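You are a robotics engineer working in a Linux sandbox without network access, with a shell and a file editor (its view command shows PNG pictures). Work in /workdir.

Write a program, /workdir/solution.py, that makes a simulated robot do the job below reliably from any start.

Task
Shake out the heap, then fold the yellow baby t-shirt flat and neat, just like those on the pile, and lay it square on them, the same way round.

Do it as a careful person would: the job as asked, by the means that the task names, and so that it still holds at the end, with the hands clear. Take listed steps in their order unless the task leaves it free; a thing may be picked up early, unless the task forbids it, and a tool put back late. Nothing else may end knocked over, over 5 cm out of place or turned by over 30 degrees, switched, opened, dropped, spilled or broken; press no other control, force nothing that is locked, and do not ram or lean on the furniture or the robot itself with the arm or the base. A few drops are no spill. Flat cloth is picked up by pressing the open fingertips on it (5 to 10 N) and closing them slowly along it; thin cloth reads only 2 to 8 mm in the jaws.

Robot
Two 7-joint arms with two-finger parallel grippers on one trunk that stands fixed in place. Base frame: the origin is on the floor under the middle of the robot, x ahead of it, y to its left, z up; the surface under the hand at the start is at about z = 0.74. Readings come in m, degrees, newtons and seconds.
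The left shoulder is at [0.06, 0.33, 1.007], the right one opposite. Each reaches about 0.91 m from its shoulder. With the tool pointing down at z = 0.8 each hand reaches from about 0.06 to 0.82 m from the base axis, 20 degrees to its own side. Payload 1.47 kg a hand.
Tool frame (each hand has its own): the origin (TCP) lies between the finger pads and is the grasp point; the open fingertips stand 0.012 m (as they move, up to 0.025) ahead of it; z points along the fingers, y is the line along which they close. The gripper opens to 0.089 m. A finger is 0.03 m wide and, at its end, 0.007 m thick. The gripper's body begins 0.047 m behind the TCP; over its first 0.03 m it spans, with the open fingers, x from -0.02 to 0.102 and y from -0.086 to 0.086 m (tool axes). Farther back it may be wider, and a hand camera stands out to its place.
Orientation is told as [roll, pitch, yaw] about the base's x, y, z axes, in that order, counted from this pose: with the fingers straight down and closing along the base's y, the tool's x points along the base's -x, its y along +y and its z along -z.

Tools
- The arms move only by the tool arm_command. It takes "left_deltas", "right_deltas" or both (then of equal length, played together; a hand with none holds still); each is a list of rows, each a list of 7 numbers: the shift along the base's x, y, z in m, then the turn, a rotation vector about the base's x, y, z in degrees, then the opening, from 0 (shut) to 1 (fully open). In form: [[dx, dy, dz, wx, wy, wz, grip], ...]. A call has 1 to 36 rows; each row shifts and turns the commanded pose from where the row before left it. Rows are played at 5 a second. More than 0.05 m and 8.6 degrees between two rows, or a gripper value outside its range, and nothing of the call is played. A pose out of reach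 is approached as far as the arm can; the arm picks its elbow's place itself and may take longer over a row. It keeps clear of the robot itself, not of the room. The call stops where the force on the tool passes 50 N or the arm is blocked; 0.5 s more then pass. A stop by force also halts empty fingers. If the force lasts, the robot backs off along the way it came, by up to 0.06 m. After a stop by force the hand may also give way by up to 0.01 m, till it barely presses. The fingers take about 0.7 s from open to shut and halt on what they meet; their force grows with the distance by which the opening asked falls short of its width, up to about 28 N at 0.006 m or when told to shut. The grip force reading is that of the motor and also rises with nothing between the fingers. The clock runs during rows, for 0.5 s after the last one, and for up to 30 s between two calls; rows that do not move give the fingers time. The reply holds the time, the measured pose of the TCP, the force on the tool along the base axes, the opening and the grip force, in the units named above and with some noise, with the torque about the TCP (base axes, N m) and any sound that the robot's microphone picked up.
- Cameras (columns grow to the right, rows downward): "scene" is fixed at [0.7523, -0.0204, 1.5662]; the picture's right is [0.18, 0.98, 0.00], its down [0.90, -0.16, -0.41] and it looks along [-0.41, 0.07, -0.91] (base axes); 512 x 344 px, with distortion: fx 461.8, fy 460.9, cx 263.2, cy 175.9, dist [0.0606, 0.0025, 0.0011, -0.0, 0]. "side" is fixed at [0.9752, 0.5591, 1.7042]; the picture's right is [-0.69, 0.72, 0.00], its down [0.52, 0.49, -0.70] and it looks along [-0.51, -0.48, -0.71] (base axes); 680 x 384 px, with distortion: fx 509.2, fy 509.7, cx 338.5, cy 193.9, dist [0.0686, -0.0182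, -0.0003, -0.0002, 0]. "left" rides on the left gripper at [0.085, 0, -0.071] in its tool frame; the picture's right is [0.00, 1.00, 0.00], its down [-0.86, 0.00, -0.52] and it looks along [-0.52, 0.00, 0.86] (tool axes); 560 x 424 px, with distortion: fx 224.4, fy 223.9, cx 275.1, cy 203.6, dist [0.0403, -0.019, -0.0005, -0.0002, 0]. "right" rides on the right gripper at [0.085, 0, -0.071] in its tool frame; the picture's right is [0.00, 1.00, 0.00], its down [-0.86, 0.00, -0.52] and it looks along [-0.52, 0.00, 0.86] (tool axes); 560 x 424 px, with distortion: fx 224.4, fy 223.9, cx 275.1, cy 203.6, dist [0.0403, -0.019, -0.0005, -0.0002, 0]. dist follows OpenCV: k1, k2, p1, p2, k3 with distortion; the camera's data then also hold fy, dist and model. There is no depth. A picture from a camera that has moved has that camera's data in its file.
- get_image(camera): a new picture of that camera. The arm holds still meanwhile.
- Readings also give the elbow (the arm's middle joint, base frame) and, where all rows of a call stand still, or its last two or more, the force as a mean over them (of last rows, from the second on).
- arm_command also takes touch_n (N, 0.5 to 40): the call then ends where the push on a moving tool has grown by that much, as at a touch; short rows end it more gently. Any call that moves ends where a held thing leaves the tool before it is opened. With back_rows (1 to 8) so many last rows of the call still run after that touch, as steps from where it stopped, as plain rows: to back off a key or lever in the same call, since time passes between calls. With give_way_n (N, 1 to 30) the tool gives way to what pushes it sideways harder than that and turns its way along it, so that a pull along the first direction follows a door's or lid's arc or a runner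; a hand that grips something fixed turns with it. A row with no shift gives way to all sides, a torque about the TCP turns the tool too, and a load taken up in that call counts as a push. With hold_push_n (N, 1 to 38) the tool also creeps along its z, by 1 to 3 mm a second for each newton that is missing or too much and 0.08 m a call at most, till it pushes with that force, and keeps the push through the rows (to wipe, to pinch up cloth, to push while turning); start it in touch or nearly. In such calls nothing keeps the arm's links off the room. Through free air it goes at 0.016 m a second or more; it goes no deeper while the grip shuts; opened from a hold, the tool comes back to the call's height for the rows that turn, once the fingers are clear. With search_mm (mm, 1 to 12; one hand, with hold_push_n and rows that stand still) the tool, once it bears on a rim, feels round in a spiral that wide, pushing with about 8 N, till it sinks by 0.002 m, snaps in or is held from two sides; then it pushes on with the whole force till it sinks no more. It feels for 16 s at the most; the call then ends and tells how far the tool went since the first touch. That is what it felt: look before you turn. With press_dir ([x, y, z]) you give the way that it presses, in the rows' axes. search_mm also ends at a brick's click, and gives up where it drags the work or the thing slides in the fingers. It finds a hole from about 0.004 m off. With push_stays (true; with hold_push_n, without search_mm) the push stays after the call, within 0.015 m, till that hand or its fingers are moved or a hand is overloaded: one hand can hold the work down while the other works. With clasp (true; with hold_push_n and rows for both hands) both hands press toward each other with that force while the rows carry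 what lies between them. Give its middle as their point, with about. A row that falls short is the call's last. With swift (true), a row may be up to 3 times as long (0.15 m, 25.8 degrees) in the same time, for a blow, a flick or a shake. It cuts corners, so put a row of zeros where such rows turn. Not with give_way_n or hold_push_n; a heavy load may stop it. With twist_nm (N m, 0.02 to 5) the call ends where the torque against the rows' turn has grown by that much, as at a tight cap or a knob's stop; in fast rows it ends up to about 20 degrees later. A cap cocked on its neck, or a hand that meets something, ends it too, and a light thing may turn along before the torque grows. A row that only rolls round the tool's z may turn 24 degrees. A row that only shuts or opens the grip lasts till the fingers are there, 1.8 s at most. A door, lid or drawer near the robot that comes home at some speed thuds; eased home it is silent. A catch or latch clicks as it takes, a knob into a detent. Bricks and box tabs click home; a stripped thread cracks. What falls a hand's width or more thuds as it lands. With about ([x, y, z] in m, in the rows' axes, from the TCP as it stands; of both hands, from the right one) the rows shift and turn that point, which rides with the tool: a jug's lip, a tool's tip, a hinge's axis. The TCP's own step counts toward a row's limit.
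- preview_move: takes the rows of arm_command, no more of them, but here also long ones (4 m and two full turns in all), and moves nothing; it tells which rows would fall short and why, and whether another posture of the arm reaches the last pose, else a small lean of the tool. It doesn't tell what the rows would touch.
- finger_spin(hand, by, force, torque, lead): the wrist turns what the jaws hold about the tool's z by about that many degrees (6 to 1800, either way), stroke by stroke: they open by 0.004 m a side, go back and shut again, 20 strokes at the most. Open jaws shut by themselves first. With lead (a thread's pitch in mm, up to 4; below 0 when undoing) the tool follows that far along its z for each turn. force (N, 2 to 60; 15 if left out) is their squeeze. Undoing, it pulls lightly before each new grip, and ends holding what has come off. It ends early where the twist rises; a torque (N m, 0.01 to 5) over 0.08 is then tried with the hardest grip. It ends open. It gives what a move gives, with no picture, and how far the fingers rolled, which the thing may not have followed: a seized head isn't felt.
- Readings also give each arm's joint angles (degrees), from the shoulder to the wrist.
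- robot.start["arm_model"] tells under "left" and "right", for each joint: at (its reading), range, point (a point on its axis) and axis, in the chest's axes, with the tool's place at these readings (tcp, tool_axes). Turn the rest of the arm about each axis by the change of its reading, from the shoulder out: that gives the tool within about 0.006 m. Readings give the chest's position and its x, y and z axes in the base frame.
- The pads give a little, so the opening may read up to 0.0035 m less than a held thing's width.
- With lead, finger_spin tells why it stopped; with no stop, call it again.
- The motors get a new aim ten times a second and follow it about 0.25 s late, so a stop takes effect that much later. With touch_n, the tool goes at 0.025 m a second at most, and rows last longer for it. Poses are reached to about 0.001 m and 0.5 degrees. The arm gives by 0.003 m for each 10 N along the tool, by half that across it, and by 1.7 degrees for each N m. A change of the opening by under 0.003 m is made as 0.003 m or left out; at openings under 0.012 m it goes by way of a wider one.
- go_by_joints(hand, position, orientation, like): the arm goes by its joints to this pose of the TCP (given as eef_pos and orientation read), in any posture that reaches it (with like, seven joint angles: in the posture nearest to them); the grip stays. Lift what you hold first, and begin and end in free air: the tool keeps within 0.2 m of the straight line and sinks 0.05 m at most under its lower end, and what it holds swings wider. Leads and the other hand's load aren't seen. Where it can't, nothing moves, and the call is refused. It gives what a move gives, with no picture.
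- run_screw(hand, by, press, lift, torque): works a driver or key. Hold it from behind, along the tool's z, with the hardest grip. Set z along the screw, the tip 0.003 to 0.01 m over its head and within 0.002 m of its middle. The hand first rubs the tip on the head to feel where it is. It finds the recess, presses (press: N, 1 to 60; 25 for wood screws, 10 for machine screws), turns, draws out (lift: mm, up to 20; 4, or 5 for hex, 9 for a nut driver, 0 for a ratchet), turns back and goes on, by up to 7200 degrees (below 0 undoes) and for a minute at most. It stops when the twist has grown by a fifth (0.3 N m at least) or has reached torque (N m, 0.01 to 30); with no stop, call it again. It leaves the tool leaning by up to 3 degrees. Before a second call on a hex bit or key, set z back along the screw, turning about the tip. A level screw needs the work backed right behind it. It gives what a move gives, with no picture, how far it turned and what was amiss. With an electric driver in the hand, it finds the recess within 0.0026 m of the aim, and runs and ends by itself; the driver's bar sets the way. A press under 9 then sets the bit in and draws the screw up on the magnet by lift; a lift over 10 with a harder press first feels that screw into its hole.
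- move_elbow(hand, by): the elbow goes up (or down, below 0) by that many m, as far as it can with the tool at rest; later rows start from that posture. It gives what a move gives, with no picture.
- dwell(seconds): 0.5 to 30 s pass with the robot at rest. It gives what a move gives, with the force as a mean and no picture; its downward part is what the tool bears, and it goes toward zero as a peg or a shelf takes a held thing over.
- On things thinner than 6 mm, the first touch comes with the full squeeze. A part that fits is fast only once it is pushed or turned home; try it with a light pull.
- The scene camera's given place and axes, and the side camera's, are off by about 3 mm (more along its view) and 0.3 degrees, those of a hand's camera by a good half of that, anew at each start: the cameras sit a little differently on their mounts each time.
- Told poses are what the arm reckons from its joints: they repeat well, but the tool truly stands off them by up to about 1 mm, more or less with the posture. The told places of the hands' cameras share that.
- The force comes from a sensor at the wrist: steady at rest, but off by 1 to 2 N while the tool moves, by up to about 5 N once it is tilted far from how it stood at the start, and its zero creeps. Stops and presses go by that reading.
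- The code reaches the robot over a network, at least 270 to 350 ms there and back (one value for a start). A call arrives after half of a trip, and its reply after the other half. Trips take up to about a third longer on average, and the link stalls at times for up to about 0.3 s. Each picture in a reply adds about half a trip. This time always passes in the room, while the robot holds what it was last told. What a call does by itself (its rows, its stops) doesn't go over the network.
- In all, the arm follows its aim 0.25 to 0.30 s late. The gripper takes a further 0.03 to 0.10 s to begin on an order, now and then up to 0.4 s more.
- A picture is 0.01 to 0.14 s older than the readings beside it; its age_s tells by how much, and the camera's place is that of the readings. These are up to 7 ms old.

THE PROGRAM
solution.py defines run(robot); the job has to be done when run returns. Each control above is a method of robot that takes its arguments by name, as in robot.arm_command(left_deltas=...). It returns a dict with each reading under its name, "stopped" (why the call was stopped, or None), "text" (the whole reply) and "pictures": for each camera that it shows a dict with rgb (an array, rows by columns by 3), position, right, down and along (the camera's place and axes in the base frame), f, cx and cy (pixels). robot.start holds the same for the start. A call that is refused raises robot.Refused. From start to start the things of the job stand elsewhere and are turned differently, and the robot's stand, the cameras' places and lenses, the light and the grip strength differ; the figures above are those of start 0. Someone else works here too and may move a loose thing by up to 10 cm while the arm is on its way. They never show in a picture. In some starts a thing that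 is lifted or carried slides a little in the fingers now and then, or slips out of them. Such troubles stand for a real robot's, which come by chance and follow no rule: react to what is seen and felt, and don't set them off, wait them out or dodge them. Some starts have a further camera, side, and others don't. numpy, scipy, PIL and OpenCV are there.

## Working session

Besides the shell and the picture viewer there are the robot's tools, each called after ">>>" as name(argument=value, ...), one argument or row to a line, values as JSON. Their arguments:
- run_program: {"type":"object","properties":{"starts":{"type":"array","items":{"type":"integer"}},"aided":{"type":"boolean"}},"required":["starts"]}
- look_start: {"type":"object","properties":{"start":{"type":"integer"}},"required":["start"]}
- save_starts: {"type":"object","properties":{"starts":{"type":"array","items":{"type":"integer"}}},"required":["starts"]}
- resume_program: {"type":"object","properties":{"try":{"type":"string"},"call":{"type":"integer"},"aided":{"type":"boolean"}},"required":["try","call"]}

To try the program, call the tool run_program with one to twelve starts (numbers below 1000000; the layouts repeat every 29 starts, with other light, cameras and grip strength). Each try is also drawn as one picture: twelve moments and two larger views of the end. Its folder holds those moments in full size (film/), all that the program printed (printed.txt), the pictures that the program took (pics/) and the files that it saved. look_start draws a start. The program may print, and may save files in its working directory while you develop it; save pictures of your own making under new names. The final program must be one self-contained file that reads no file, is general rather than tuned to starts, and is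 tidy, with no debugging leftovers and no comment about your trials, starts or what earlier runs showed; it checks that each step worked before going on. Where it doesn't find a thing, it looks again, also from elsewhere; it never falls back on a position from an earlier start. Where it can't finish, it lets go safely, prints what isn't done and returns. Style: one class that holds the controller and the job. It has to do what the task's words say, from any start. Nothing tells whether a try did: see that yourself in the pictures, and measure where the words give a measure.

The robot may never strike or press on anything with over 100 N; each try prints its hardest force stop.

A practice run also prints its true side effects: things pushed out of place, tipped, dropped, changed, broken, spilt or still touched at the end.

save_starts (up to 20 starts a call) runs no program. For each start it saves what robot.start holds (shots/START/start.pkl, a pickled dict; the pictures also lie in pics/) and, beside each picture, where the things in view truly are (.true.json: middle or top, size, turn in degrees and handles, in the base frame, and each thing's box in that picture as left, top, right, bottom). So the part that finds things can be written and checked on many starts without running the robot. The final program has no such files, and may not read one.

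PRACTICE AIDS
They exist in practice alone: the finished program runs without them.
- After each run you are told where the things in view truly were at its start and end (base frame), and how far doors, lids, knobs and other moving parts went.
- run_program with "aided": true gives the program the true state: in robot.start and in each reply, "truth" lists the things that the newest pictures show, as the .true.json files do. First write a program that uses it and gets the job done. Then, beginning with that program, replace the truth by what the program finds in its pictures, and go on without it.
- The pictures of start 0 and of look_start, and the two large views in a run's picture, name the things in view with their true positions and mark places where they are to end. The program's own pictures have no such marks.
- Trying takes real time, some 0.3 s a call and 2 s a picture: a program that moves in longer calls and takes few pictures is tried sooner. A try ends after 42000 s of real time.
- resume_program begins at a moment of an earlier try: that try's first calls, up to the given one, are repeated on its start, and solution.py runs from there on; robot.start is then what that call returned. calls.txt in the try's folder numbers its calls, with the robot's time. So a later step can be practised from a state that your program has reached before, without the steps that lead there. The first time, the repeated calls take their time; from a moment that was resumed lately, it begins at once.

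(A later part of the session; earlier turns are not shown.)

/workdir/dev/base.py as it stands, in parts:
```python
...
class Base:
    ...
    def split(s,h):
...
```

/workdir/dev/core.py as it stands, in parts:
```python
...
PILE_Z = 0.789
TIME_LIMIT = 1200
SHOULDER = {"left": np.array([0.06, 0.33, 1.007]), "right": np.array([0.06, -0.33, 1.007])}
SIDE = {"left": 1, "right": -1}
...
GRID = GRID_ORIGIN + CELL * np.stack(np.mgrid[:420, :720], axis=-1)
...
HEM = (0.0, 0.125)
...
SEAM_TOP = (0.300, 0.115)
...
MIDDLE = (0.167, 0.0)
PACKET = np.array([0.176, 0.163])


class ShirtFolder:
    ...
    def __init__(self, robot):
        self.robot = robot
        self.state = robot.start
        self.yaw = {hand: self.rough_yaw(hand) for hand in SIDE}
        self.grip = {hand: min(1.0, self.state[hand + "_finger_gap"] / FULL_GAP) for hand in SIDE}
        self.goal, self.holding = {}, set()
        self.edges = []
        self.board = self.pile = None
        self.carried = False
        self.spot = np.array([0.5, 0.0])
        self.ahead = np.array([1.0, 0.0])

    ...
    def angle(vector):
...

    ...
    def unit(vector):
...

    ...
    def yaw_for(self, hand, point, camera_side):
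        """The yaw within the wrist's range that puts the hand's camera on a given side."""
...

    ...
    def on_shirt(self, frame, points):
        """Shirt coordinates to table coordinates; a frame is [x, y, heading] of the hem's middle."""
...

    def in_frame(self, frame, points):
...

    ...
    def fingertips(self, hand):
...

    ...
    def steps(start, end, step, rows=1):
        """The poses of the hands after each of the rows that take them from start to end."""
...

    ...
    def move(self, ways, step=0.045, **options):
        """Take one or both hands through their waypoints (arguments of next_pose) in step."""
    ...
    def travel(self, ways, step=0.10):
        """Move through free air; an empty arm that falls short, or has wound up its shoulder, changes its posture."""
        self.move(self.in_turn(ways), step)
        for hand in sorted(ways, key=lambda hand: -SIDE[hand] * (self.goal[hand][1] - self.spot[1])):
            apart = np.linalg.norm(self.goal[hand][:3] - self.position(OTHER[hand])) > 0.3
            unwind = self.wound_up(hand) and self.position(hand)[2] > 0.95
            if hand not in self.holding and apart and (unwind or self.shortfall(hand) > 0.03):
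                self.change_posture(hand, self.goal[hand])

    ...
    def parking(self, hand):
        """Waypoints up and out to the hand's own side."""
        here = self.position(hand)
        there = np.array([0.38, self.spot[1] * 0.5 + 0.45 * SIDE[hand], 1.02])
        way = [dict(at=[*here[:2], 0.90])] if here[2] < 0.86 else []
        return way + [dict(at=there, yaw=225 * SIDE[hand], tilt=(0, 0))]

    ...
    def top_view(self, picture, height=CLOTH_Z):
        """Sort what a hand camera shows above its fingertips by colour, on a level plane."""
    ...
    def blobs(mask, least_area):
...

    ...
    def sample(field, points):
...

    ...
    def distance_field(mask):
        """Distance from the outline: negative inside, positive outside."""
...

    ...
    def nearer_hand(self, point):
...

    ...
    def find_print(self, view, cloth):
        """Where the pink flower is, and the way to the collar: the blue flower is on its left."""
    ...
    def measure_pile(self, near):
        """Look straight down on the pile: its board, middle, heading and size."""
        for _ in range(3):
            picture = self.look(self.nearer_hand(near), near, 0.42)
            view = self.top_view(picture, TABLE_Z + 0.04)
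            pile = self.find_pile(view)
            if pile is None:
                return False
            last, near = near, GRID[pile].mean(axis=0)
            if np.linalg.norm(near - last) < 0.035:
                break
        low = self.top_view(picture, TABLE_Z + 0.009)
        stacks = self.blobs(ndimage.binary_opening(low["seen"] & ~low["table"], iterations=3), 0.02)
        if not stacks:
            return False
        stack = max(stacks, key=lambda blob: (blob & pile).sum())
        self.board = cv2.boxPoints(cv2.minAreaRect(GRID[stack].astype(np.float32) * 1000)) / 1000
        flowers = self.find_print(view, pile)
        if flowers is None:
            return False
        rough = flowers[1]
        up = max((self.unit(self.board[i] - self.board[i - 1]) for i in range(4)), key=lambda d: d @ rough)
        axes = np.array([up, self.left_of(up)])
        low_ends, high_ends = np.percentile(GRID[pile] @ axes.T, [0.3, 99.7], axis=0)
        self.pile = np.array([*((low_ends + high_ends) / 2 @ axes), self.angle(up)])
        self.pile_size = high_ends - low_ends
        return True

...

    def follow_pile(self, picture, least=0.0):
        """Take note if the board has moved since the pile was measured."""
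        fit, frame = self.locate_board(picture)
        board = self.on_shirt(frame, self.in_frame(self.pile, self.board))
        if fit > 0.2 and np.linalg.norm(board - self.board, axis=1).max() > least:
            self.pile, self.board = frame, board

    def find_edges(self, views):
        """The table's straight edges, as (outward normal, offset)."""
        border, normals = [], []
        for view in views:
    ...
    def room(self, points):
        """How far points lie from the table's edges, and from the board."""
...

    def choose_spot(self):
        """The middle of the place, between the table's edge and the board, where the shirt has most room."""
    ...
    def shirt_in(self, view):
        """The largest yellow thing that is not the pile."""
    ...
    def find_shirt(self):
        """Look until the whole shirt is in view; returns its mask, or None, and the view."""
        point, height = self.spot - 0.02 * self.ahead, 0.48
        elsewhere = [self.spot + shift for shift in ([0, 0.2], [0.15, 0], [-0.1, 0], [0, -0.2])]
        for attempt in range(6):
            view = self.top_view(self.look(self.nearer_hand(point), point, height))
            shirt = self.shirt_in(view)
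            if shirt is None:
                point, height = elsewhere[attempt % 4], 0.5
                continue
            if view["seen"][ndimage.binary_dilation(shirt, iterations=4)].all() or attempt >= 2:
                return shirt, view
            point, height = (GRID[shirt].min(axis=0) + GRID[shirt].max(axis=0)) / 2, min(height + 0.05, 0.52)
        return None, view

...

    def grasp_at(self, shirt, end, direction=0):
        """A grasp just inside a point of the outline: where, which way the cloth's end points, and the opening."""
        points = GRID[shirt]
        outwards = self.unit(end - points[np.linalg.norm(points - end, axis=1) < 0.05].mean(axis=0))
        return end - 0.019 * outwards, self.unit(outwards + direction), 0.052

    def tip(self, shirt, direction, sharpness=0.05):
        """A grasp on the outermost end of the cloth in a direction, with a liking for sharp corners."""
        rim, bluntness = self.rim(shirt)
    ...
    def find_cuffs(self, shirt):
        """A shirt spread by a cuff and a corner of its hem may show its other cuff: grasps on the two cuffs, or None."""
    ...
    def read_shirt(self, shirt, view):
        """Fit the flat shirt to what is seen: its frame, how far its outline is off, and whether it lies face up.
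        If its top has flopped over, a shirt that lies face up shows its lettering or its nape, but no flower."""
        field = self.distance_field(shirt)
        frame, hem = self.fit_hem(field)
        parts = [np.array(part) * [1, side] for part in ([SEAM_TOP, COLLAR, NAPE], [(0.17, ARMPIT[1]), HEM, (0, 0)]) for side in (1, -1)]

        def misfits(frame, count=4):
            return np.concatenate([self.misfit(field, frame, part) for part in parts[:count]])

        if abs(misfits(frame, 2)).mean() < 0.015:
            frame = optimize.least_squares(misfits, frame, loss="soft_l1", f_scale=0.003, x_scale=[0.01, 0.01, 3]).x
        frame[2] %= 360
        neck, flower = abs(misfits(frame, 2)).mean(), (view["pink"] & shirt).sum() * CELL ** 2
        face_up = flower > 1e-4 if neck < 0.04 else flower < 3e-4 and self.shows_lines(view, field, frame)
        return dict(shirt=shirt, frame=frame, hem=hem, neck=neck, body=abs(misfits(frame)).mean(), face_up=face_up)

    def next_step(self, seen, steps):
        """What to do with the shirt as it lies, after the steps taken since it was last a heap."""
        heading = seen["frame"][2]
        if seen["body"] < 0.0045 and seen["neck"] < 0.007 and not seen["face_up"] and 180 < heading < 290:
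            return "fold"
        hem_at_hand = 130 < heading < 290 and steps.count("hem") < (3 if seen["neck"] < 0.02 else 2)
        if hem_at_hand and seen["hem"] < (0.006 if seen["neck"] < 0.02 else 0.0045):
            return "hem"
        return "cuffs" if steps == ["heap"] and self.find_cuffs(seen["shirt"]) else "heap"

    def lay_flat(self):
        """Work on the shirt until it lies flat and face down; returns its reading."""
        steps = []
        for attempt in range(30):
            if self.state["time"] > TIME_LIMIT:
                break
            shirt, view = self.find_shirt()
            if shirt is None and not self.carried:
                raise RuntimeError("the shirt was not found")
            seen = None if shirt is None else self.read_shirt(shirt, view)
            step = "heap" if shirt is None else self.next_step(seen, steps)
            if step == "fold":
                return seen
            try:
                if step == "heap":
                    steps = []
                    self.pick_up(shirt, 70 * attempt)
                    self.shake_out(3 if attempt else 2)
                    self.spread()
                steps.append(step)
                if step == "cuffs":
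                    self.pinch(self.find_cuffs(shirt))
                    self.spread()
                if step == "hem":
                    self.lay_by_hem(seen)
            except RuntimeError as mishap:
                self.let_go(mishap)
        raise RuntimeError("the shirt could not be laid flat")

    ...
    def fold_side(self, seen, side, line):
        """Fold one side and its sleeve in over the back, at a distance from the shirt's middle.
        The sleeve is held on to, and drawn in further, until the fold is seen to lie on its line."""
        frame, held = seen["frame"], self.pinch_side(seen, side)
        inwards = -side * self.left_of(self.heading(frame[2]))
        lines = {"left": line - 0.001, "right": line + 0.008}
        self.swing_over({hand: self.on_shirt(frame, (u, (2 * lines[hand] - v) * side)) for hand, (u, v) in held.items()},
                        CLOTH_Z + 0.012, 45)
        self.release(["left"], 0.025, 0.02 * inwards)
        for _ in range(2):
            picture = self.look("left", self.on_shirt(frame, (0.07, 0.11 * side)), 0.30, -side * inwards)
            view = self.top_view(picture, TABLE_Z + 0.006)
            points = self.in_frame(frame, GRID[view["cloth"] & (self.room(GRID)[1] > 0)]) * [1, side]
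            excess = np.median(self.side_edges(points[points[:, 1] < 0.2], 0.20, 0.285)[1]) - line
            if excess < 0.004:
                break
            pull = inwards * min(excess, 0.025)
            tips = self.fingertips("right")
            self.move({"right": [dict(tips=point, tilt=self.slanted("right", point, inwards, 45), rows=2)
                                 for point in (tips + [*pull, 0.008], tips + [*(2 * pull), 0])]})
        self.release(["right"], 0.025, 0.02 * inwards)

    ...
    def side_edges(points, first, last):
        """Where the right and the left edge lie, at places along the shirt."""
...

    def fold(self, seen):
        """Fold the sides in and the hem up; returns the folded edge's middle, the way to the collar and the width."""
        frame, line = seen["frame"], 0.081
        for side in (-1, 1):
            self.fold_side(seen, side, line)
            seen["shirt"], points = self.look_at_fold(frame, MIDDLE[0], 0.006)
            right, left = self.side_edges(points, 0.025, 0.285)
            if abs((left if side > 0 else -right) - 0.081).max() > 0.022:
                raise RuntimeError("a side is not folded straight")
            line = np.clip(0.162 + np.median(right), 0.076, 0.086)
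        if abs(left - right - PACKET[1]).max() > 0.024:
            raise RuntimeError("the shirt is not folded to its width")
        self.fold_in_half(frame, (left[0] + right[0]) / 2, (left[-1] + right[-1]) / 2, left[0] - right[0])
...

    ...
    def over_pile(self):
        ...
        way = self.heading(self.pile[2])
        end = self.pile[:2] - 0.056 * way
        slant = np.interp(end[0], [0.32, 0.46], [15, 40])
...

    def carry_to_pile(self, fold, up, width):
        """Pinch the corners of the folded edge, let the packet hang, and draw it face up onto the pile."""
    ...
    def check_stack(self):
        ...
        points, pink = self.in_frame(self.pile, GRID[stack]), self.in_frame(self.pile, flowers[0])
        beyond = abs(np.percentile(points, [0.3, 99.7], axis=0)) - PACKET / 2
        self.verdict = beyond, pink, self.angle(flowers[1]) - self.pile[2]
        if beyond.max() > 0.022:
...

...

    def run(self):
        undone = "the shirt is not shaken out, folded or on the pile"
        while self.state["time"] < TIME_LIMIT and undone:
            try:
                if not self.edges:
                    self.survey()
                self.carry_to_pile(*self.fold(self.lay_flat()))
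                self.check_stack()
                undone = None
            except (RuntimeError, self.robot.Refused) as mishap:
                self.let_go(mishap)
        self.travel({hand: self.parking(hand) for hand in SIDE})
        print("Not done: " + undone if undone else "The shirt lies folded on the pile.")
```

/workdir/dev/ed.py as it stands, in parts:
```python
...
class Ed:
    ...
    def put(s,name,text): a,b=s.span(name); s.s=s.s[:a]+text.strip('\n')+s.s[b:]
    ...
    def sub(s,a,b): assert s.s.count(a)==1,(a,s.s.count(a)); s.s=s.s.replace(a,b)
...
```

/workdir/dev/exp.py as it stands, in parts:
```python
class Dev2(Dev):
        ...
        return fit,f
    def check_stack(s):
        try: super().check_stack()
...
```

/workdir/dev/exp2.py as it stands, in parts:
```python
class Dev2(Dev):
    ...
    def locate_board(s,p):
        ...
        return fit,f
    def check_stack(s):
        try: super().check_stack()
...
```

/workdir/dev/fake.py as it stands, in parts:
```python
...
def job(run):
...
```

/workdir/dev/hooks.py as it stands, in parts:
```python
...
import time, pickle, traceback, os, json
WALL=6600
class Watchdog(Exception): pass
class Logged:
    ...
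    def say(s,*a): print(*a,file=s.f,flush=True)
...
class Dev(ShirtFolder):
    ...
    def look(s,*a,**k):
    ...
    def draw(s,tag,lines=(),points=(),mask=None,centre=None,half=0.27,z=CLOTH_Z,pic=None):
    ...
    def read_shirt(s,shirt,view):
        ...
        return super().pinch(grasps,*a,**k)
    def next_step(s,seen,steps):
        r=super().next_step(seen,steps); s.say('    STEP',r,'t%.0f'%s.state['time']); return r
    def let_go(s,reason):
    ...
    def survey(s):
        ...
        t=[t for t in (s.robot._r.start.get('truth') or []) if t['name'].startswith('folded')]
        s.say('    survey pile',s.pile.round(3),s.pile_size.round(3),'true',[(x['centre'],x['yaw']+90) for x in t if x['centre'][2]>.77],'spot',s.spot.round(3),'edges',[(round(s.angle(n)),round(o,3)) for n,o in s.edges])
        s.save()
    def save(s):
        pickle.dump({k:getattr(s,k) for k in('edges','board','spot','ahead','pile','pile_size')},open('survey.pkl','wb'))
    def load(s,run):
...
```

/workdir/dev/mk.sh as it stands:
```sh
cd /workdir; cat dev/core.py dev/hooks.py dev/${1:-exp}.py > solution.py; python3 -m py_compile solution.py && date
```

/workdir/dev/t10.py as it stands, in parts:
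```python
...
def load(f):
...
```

View /workdir/viz/a.jpg

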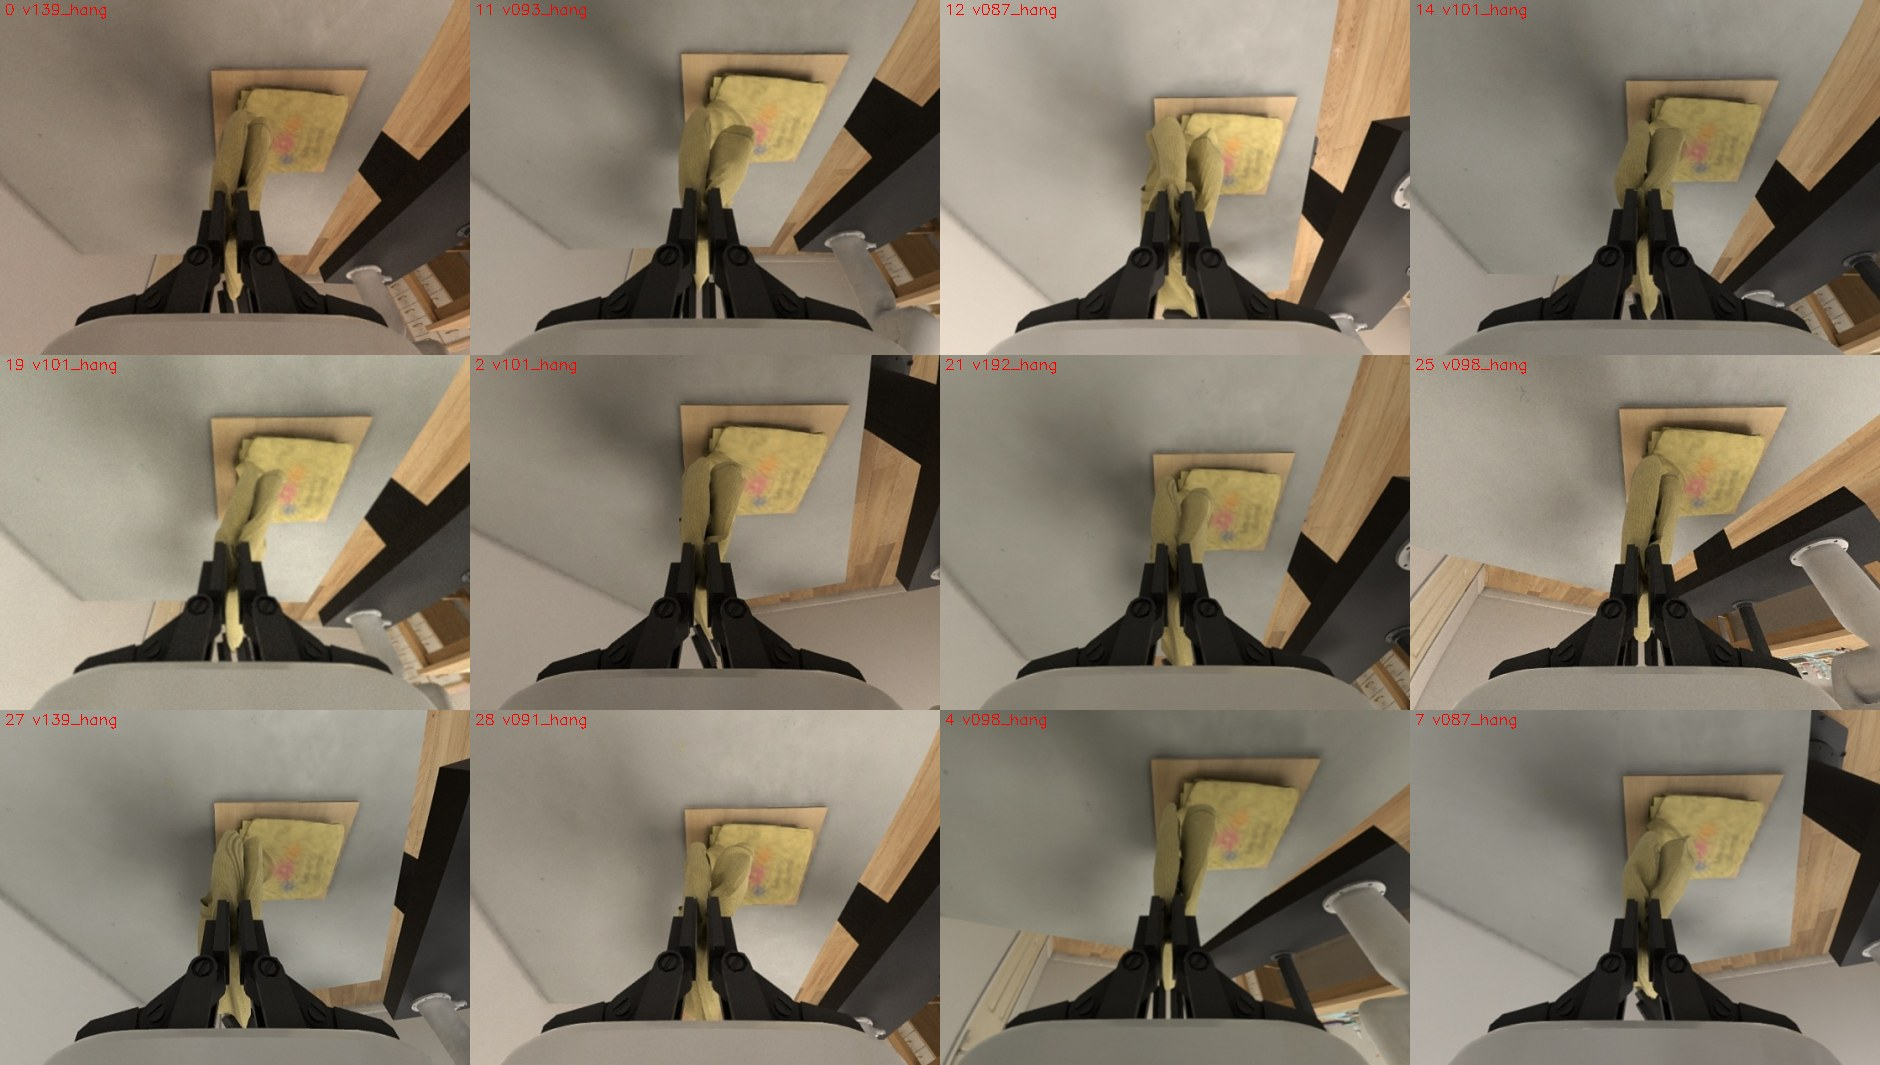

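```bash
cd /workdir/dev; cat > t22.py <<'E'
# measures on recorded pictures: shoulders before the fold, and the stack at the end
from t10 import *
import ast
def pics(d):
    L=open(d+'/log.txt').read().split('\n'); fs=[x for x in sorted(glob.glob(d+'/pics/*.png')) if '/000_' not in x]
    P=[i for i,l in enumerate(L) if '] pic ' in l]
    for f,i in zip(fs[-len(P):],P):
        k=i+1
        while k<len(L) and not L[k].startswith('['): k+=1
        yield f,'\n'.join(L[i:k])
if __name__=='__main__':
  for d in sorted(glob.glob('/workdir/runs/%s'%sys.argv[1])):
    j=job(os.path.basename(d))
    for f,t in pics(d):
        if 'read h' in t:
            p=load(f); v=j.top_view(p); sh=j.shirt_in(v); r=j.read_shirt(sh,v)
            if r['neck']<0.02:
                F=j.distance_field(sh)
                print(d[-11:],f[-9:-4],'h%.1f b%.1f n%.1f'%(r['hem']*1e3,r['body']*1e3,r['neck']*1e3),(j.sample(F,j.on_shirt(r['frame'],np.array([SEAM_TOP,SEAM_TOP,HEM,HEM])*[[1,-1],[1,1],[1,-1],[1,1]]))*1e3).round(0))
E
python3 t22.py '02[23]_*'
```

```text
/022_start0 _left h1.5 b2.0 n2.9 [ 6. -0.  1.  6.]
022_start11 _left h1.4 b2.1 n3.4 [-1.  3.  0.  7.]
022_start12 right h2.3 b3.6 n5.8 [ 8. -4.  5. 13.]
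022_start14 _left h1.4 b1.4 n1.1 [ 1.  2.  3. -2.]
022_start19 _left h1.2 b1.9 n2.6 [-3. -1.  2.  1.]
/022_start2 _left h2.2 b2.3 n2.0 [-2. -1. -2. -1.]
022_start21 right h1.6 b2.6 n4.4 [ 5.  1.  3. 11.]
022_start25 _left h2.1 b3.2 n4.4 [-5. -1.  2. -3.]
022_start27 right h1.8 b3.2 n6.2 [16.  5.  2.  8.]
022_start28 _left h3.5 b4.1 n5.1 [ 4. -2.  7. 20.]
/022_start4 _left h1.4 b1.4 n1.9 [-0.  2.  0.  5.]
/022_start7 right h2.2 b4.1 n6.6 [18. -3.  1. 11.]
/023_start7 right h2.2 b4.1 n6.5 [18. -2.  1. 11.]
/023_start7 _left h1.1 b2.1 n4.2 [ 9. -1. -5.  3.]
```

```bash
cd /workdir/dev; python3 - <<'E'
from ed import Ed
e=Ed()
e.sub("TIME_LIMIT = 1200\n","TIME_LIMIT = 1700\nTIME_TO_REDO = 700\n")
e.sub("PACKET = np.array([0.176, 0.163])\n","""
# A folded shirt: its size, its pink flower from its middle, and the slope of the line of flowers.
PACKET = np.array([0.176, 0.163])
FLOWER = np.array([0.02, 0.0])
FLOWER_SLOPE = 20
""")
e.sub("        self.pile_size = high_ends - low_ends\n","")
e.sub("its board, middle, heading and size.","its board, middle and heading.")
e.put("follow_pile",'''
    def follow_pile(self, picture, least=0.0):
        """Take note, and tell, if the board has moved since the pile was measured."""
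        fit, frame = self.locate_board(picture)
        board = self.on_shirt(frame, self.in_frame(self.pile, self.board))
        moved = fit > 0.2 and np.linalg.norm(board - self.board, axis=1).max() > least
        if moved:
            self.pile, self.board = frame, board
        return moved
''')
e.sub('''            view = self.top_view(self.look(self.nearer_hand(point), point, height))
            shirt = self.shirt_in(view)
''','''            picture = self.look(self.nearer_hand(point), point, height)
            if self.follow_pile(picture, 0.025):
                self.choose_spot()
            view = self.top_view(picture)
            shirt = self.shirt_in(view)
''')
e.put("grasp_at",'''
    def grasp_at(self, shirt, end, direction=0):
        """A grasp just inside a point of the outline and off the board: where, which way the end points, and the opening."""
        points = GRID[shirt]
        outwards = self.unit(end - points[np.linalg.norm(points - end, axis=1) < 0.05].mean(axis=0))
        places = end - np.arange(0.019, 0.04, 0.003)[:, None] * outwards
        return places[self.room(places)[1].clip(None, 0.022).argmax()], self.unit(outwards + direction), 0.052
''')
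e.sub('''        return dict(shirt=shirt, frame=frame, hem=hem, neck=neck, body=abs(misfits(frame)).mean(), face_up=face_up)''',
'''        corners = self.on_shirt(frame, [(u, v * side) for u, v in (HEM, SEAM_TOP) for side in (1, -1)])
        return dict(shirt=shirt, frame=frame, face_up=face_up, hem=hem, neck=neck, body=abs(misfits(frame)).mean(),
                    corners=self.sample(field, corners).max())''')
e.put("next_step",'''
    def next_step(self, seen, steps):
        """What to do with the shirt as it lies, after the steps taken since it was last a heap."""
        heading, lays = seen["frame"][2], steps.count("hem") + steps.count("turn")
        flat = seen["body"] < 0.0045 and seen["neck"] < 0.007 and not seen["face_up"] and 180 < heading < 290
        if flat and (lays >= 3 or (seen["corners"] < 0.012 and steps[-1:] != ["turn"])):
            return "fold"
        hem_at_hand = 130 < heading < 290 and lays < (4 if seen["neck"] < 0.02 else 2)
        if hem_at_hand and seen["hem"] < (0.006 if seen["neck"] < 0.02 else 0.0045):
            return "turn" if seen["face_up"] else "hem"
        return "cuffs" if steps == ["heap"] and self.find_cuffs(seen["shirt"]) else "heap"
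''')
e.sub('if step == "hem":\n','if step in ("hem", "turn"):\n')
e.sub('lines = {"left": line - 0.001, "right": line + 0.008}','lines = {"left": line - 0.011, "right": line + 0.008}')
e.sub('''        """Fold one side and its sleeve in over the back, at a distance from the shirt's middle.
''','''        """Fold one side and its sleeve in over the back, at a distance from the shirt's middle and a little less at the hem.
''')
e.sub('''            if abs((left if side > 0 else -right) - 0.081).max() > 0.022:
                raise RuntimeError("a side is not folded straight")
            line = np.clip(0.162 + np.median(right), 0.076, 0.086)
        if abs(left - right - PACKET[1]).max() > 0.024:
''','''            wanted = np.linspace(0.072, 0.081, len(left))
            if abs((left if side > 0 else -right) - wanted).max() > 0.022:
                raise RuntimeError("a side is not folded straight")
            line = np.clip(0.162 + np.median(right[-9:]), 0.077, 0.085)
        if abs(left - right - 2 * wanted).max() > 0.024:
''')
e.sub("end = self.pile[:2] - 0.056 * way","end = self.pile[:2] - 0.062 * way")
e.put("check_stack",'''
    def pat_down(self, place=-0.06):
        """Press the folded edge flat with the open fingertips."""
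        point, way = self.on_shirt(self.pile, (place, 0)), self.heading(self.pile[2])
        above = dict(tips=np.array([*point, PILE_Z + 0.055]), yaw=self.yaw_for("right", point, way), tilt=(0, 0), grip=1.0)
        self.travel({"right": [above], "left": self.parking("left")})
        self.move({"right": [dict(by=[0, 0, -0.06])]}, touch_n=4.0)
        self.move({"right": [above]})

    def flaw_in_stack(self):
        """What is wrong with the shirt on the pile, if anything."""
        picture = self.look("right", self.pile[:2], 0.42)
        self.follow_pile(picture)
        view = self.top_view(picture, PILE_Z + 0.015)
        on_board = self.room(GRID)[1] < 0
        stack = max(self.blobs(view["cloth"], 0.01), key=lambda blob: (blob & on_board).sum(), default=None)
        flowers = None if stack is None else self.find_print(view, stack)
        if flowers is None:
            return "the shirt's front does not show on the pile"
        points, pink = self.in_frame(self.pile, GRID[stack]), self.in_frame(self.pile, flowers[0])
        ends = np.percentile(points, [0.3, 99.7], axis=0)
        askew = (self.angle(flowers[1]) - self.pile[2] - FLOWER_SLOPE + 180) % 360 - 180
        self.verdict = abs(ends) - PACKET / 2, pink - FLOWER, askew
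        if abs(abs(ends) - PACKET / 2).max() > 0.02 or abs(pink - FLOWER).max() > 0.02 or abs(askew) > 11:
            return "the shirt does not lie square on the pile"
        right, left = self.side_edges(points, -0.06, 0.061)
        back, _ = self.side_edges(points[:, ::-1], -0.05, 0.051)
        self.verdict += ([edge.max() - np.median(edge) for edge in (-right, left, -back)],)
        if max(edge.max() - np.median(edge) for edge in (-right, left, -back)) > 0.013:
            return "a part of the folded shirt sticks out"
        return None
''')
e.put("run",'''
    def run(self):
        undone = "the shirt is not laid flat, folded or on the pile"
        for _ in range(6):
            try:
                if self.pile is None:
                    self.survey()
                undone = "the shirt is not folded or on the pile"
                self.carry_to_pile(*self.fold(self.lay_flat()))
                self.pat_down()
                undone = self.flaw_in_stack()
                if undone is None or self.state["time"] > TIME_LIMIT - TIME_TO_REDO:
                    break
                print("Starting over:", undone)
            except (RuntimeError, self.robot.Refused) as mishap:
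                self.let_go(mishap)
        with contextlib.suppress(RuntimeError, self.robot.Refused):
            self.travel({hand: self.parking(hand) for hand in SIDE})
        print("Not done: " + undone if undone else "The shirt lies folded on the pile.")
''')
e.save()
E
sed -i "s/,s.pile_size.round(3)//; s/,'pile_size')/)/" hooks.py
cat > t23.py <<'E'
from t22 import *
for d in sorted(glob.glob('/workdir/runs/%s'%sys.argv[1])):
    j=job(os.path.basename(d))
    for f,t in pics(d):
        if 'verdict' in t or (len(sys.argv)>2 and 'board fit 0.7' in t):
            p=load(f); j.look=lambda *a:p; r=j.flaw_in_stack()
            print(d[-11:],f[-13:-10],'END' if 'verdict' in t else 'pile',*[np.round(np.array(x)*(1 if k==2 else 1e3)).astype(int).tolist() for k,x in enumerate(j.verdict)],r)
E
python3 t23.py '02[23]_*' 1
```

```text
/022_start0 168 pile [[-11, -9], [-11, -10]] [-18, 7] -1 [2, 2, 1] None
/022_start0 180 END [[-3, -1], [-2, -1]] [4, 4] -3 [1, 2, 3] None
022_start11 114 pile [[-10, -8], [-10, -8]] [-18, 8] 1 [1, 3, 2] None
022_start11 125 END [[-5, -3], [3, 2]] [13, 0] -7 [4, 3, 3] None
022_start12 108 pile [[-9, -9], [-11, -8]] [-20, 9] -1 [1, 2, 1] None
022_start12 118 END [[1, 9], [-5, -1]] [-7, -16] -3 [3, 7, 5] None
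022_start14 124 pile [[-10, -8], [-10, -8]] [-19, 8] -4 [2, 3, 1] None
022_start14 136 END [[-5, -5], [1, -1]] [6, 2] -1 [6, 1, 2] None
022_start19 126 pile [[-10, -8], [-12, -9]] [-20, 8] -5 the shirt does not lie square on the pile
022_start19 138 END [[2, -2], [-2, 3]] [5, 6] -1 [5, 2, 1] None
/022_start2 125 pile [[-10, -9], [-11, -9]] [-17, 7] 0 [1, 1, 1] None
/022_start2 136 END [[-6, -4], [0, 1]] [11, 1] -3 [4, 1, 4] None
022_start21 227 pile [[-11, -9], [-10, -8]] [-18, 8] -1 [2, 3, 1] None
022_start21 237 END [[0, 7], [2, 1]] [2, -4] 1 [8, 3, 2] None
022_start25 121 pile [[-11, -10], [-10, -8]] [-18, 9] -1 [1, 2, 1] None
022_start25 133 END [[4, 2], [-2, -8]] [2, -2] -3 [5, 4, 5] None
022_start27 169 pile [[-10, -9], [-10, -8]] [-19, 8] -2 [1, 2, 1] None
022_start27 179 END [[-6, 8], [7, 13]] [3, -2] -2 [6, 7, 3] None
022_start28 113 pile [[-10, -9], [-11, -8]] [-20, 7] -5 the shirt does not lie square on the pile
022_start28 125 END [[-8, -2], [13, 9]] [8, 2] -3 [2, 2, 3] None
/022_start4 122 pile [[-10, -9], [-11, -9]] [-17, 8] 1 [1, 2, 1] None
/022_start4 133 END [[-10, 10], [4, 1]] [16, 6] 2 [12, 4, 1] None
/022_start7 107 pile [[-11, -9], [-11, -9]] [-17, 7] 0 [0, 2, 2] None
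/022_start7 118 END [[-4, -6], [5, 8]] [2, 6] 3 [2, 7, 3] None
/023_start7 126 pile [[-10, -9], [-11, -10]] [-17, 7] 0 [0, 2, 2] None
/023_start7 137 END [[-5, 7], [-3, -1]] [-6, -7] 4 [8, 3, 0] None
/023_start7 156 END [[-1, 7], [0, -1]] [-8, -6] 4 [8, 2, 1] None
```

```bash
cd /workdir/dev; python3 - <<'E'
from ed import Ed
e=Ed()
e.sub('''        ends = np.percentile(points, [0.3, 99.7], axis=0)
''','''        beyond = abs(np.percentile(points, [0.3, 99.7], axis=0)) - PACKET / 2
''')
e.sub('''        self.verdict = abs(ends) - PACKET / 2, pink - FLOWER, askew
        if abs(abs(ends) - PACKET / 2).max() > 0.02 or''','''        self.verdict = beyond, pink - FLOWER, askew
        if beyond.mean() < -0.007:
            return "the shirt does not cover the pile"
        if abs(beyond).max() > 0.018 or''')
e.sub("-back)) > 0.013:","-back)) > 0.011:")
e.sub('''                if self.pile is None:
''','''                if self.spot is None:
''')
e.sub('''        self.board = self.pile = None
''','''        self.board = self.pile = self.spot = None
''')
e.sub('''        self.spot = np.array([0.5, 0.0])
''','')
e.sub("there = np.array([0.38, self.spot[1] * 0.5 + 0.45 * SIDE[hand], 1.02])","there = np.array([0.38, 0.45 * SIDE[hand] + (0 if self.spot is None else self.spot[1] / 2), 1.02])")
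e.sub("for hand in sorted(ways, key=lambda hand: -SIDE[hand] * (self.goal[hand][1] - self.spot[1])):","for hand in sorted(ways, key=lambda hand: -SIDE[hand] * self.goal[hand][1]):")
e.save()
s=open('exp.py').read()
s=s[:s.index('    def check_stack')]+'''    def flaw_in_stack(s,real=True):
        s.verdict=[]; r=super().flaw_in_stack()
        s.say('    verdict',*[np.round(np.array(x)*(1 if k==2 else 1e3)).astype(int).tolist() for k,x in enumerate(s.verdict)],r)
        s.draw('end' if real else 'mid',[s.on_shirt(s.pile,np.array([[1,1],[1,-1],[-1,-1],[-1,1]])*PACKET/2)],centre=s.pile[:2],half=0.14,z=PILE_Z+0.015)
        s.say('    truth',[t for t in s.robot.truth or [] if t['name'].startswith('yellow')])
        if real and s.redo: s.redo-=1; return r or 'forced'
        return r
    def pat_down(s):
        for place in (-0.065,-0.04,0.015):
            s.flaw_in_stack(False); super().pat_down(place)
def run(robot):
    j=Dev2(robot); n=int(os.getcwd().split('start')[-1].split('_')[0].split('/')[0])
    j.redo=int(n in(30,35,44))
    try: j.run()
    except Exception as e:
        j.say(traceback.format_exc()); print('ERR',repr(e))
'''
open('exp.py','w').write(s)
E
sed -i 's/^WALL=6600/WALL=8400/' hooks.py; cat t21.py; python3 t21.py 11,19,25,12 | tail -20
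```

```text
# dry run of lay + folds with an ideal shirt for several spots
from t10 import *
import traceback
def ideal(j,frame):
    h=np.array([HEM,ARMPIT,(0.2,0.16),(0.28,0.155),SEAM_TOP,COLLAR,NAPE]); m=np.zeros(GRID.shape[:2],'u1')
    cv2.fillPoly(m,[np.round((j.on_shirt(frame,np.vstack([h,h[::-1]*[1,-1]]))-GRID_ORIGIN)/CELL)[:,::-1].astype('i4')],1); return m>0
if __name__=='__main__':
 for n in sys.argv[1].split(','):
  for up in (0,1):
    j=job('021_start'+n); j.robot.verbose=False; j.change_posture=lambda *a:None; j.follow_pile=lambda *a:None; j.picture=lambda h:None
    j.look(j.nearer_hand(j.spot),j.spot,0.48); print('==',n,up,j.spot.round(2)); j.robot.verbose=len(sys.argv)>2
    costs=[]; pp=j.plan_pinch
    def pinch(g,top=CLOTH_Z,drift=(0,0),either_way=True):
        costs.append(j.plan_pinch(g,top,either_way)[0]); return ShirtFolder.pinch(j,g,top,drift,either_way)
    j.pinch=pinch; worst=[]
    def move(ways,step=0.045,**k):
        P=np.array(j.plan(ways,step)); st=np.array([[j.stretch_of_arm(h,p[:3],p[4:6]) for h,p in zip(ways,m)] for m in P]); tw=np.array([[abs(p[3]-j.mid_yaw(h,p)) for h,p in zip(ways,m)] for m in P])
        if st.max()>0.648 or st.min()<0.24 or tw.max()>160: print('   ',traceback.extract_stack()[-3].name,traceback.extract_stack()[-2].name,st.min().round(3),st.max().round(3),tw.max().round())
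        worst.append(j.clearance(ways).min()); return ShirtFolder.move(j,ways,step,**k)
    j.move=move
    try:
        j.lay_by_hem(dict(frame=np.array([*(j.spot+0.08*j.ahead),180+j.angle(j.ahead)]),face_up=up))
        a,b=j.fingertips('left')[:2],j.fingertips('right')[:2]; fr=np.array([*(a+b)/2,j.angle(a-b)+(270 if up else 90)])
        r=dict(frame=fr,shirt=ideal(j,fr)); j.top_view=lambda *a:dict(cloth=r['shirt'])
        for s in(-1,1): j.fold_side(r,s,.081); p=j.on_shirt(fr,MIDDLE); j.look(j.nearer_hand(p),p,.38)
        j.fold_in_half(fr,0,0,.158); p=j.on_shirt(fr,(.245,0)); j.look(j.nearer_hand(p),p,.38)
        j.carry_to_pile(j.on_shirt(fr,(0.16,0)),j.heading(fr[2]),0.13); j.look('right',j.pile[:2],.42)
    except RuntimeError as e: print(e,[f.name for f in traceback.extract_tb(e.__traceback__)])
    print('   pinch',costs,'gap',round(min(worst),3))
    pinch pinch 0.223 0.628 40.0
    pinch pinch 0.24 0.622 40.0
   pinch [0, 0, 36, 288, 576] gap 0.008
== 19 0 [0.56 0.07]
   pinch [0, 0, 0, 288, 360] gap 0.011
== 19 1 [0.56 0.07]
    fold_in_half release 0.24 0.644 43.0
    look travel 0.24 0.642 45.0
   pinch [0, 0, 0, 288, 360] gap 0.011
== 25 0 [0.55 0.03]
    look travel 0.236 0.454 129.0
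   pinch [0, 0, 0, 288, 180] gap 0.01
== 25 1 [0.55 0.03]
    look travel 0.234 0.454 123.0
   pinch [0, 0, 0, 288, 180] gap 0.01
== 12 0 [ 0.53 -0.12]
    pinch travel 0.261 0.659 133.0
   pinch [0, 0, 0, 288, 180] gap 0.01
== 12 1 [ 0.53 -0.12]
   pinch [0, 0, 0, 288, 180] gap 0.01
```

```bash
cd /workdir/dev; sed -i "s/fr,0,0,.158/fr,0,0,.142/; s/j.heading(fr\[2\]),0.13); j.look('right',j.pile\[:2\],.42)/j.heading(fr[2]),0.12); j.pat_down(); j.look('right',j.pile[:2],.42); j.look('left',j.spot,.48); j.pick_up(None,0); j.hang_and_trail('right')/" t21.py; python3 t21.py 11,19,25,12,27,7 | grep -v "look travel"; cd ..; sh dev/mk.sh
```

```text
== 11 0 [0.55 0.21]
    lay_by_hem move_both 0.228 0.635 132.0
    pinch travel 0.228 0.631 144.0
    pinch pinch 0.224 0.431 144.0
    pinch pinch 0.224 0.434 144.0
    fold_side swing_over 0.236 0.609 142.0
    pinch travel 0.18 0.621 44.0
    pinch pinch 0.192 0.621 44.0
    pinch pinch 0.22 0.615 44.0
    carry_to_pile move_both 0.226 0.632 103.0
   pinch [0, 0, 0, 468, 900, 0] gap 0.012
== 11 1 [0.55 0.21]
    pinch travel 0.23 0.546 139.0
    pinch pinch 0.216 0.426 139.0
    pinch pinch 0.216 0.429 139.0
    fold_side swing_over 0.227 0.619 137.0
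    pinch travel 0.186 0.624 40.0
    pinch pinch 0.203 0.624 40.0
    pinch pinch 0.228 0.618 40.0
    carry_to_pile move_both 0.235 0.634 103.0
   pinch [0, 0, 36, 468, 900, 0] gap 0.012
== 19 0 [0.56 0.07]
    pinch travel 0.288 0.648 37.0
    pinch pinch 0.344 0.648 37.0
   pinch [0, 0, 0, 324, 468, 0] gap 0.01
== 19 1 [0.56 0.07]
    fold_in_half release 0.236 0.645 43.0
   pinch [0, 0, 0, 324, 612, 0] gap 0.01
== 25 0 [0.55 0.03]
    pinch travel 0.338 0.65 38.0
    pinch pinch 0.431 0.65 37.0
   pinch [0, 0, 0, 324, 324, 0] gap 0.01
== 25 1 [0.55 0.03]
   pinch [0, 0, 0, 324, 468, 0] gap 0.01
== 12 0 [ 0.53 -0.12]
    pinch travel 0.261 0.659 133.0
    pinch travel 0.338 0.648 40.0
    pinch pinch 0.395 0.648 37.0
   pinch [0, 0, 0, 324, 324, 0] gap 0.01
== 12 1 [ 0.53 -0.12]
   pinch [0, 0, 0, 324, 324, 0] gap 0.01
== 27 0 [ 0.52 -0.08]
    pinch travel 0.238 0.659 129.0
   pinch [0, 0, 0, 468, 324, 0] gap 0.01
== 27 1 [ 0.52 -0.08]
   pinch [0, 0, 0, 468, 324, 0] gap 0.01
== 7 0 [ 0.56 -0.01]
   pinch [0, 0, 0, 324, 324, 0] gap 0.01
== 7 1 [ 0.56 -0.01]
   pinch [0, 0, 0, 324, 324, 0] gap 0.01
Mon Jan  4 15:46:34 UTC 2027
```

```bash
cd /workdir/dev; python3 - <<'E'
from ed import Ed
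e=Ed()
e.sub("max(width - 0.032, 0.12)","max(width - 0.032, 0.126)")
e.sub("width = max(width, 0.12)","width = max(width, 0.13)")
e.save()
E
python3 t21.py 11,19,25 | grep -v "look travel" | grep -E "==|\[|\.6[45]"; cd ..; sh dev/mk.sh
```

```text
== 11 0 [0.55 0.21]
   pinch [0, 0, 0, 468, 576, 0] gap 0.008
== 11 1 [0.55 0.21]
   pinch [0, 0, 36, 288, 576, 0] gap 0.008
== 19 0 [0.56 0.07]
   pinch [0, 0, 0, 288, 360, 0] gap 0.011
== 19 1 [0.56 0.07]
    fold_in_half release 0.24 0.644 43.0
   pinch [0, 0, 0, 288, 360, 0] gap 0.011
== 25 0 [0.55 0.03]
   pinch [0, 0, 0, 288, 180, 0] gap 0.01
== 25 1 [0.55 0.03]
   pinch [0, 0, 0, 288, 180, 0] gap 0.01
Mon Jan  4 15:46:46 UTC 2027
```

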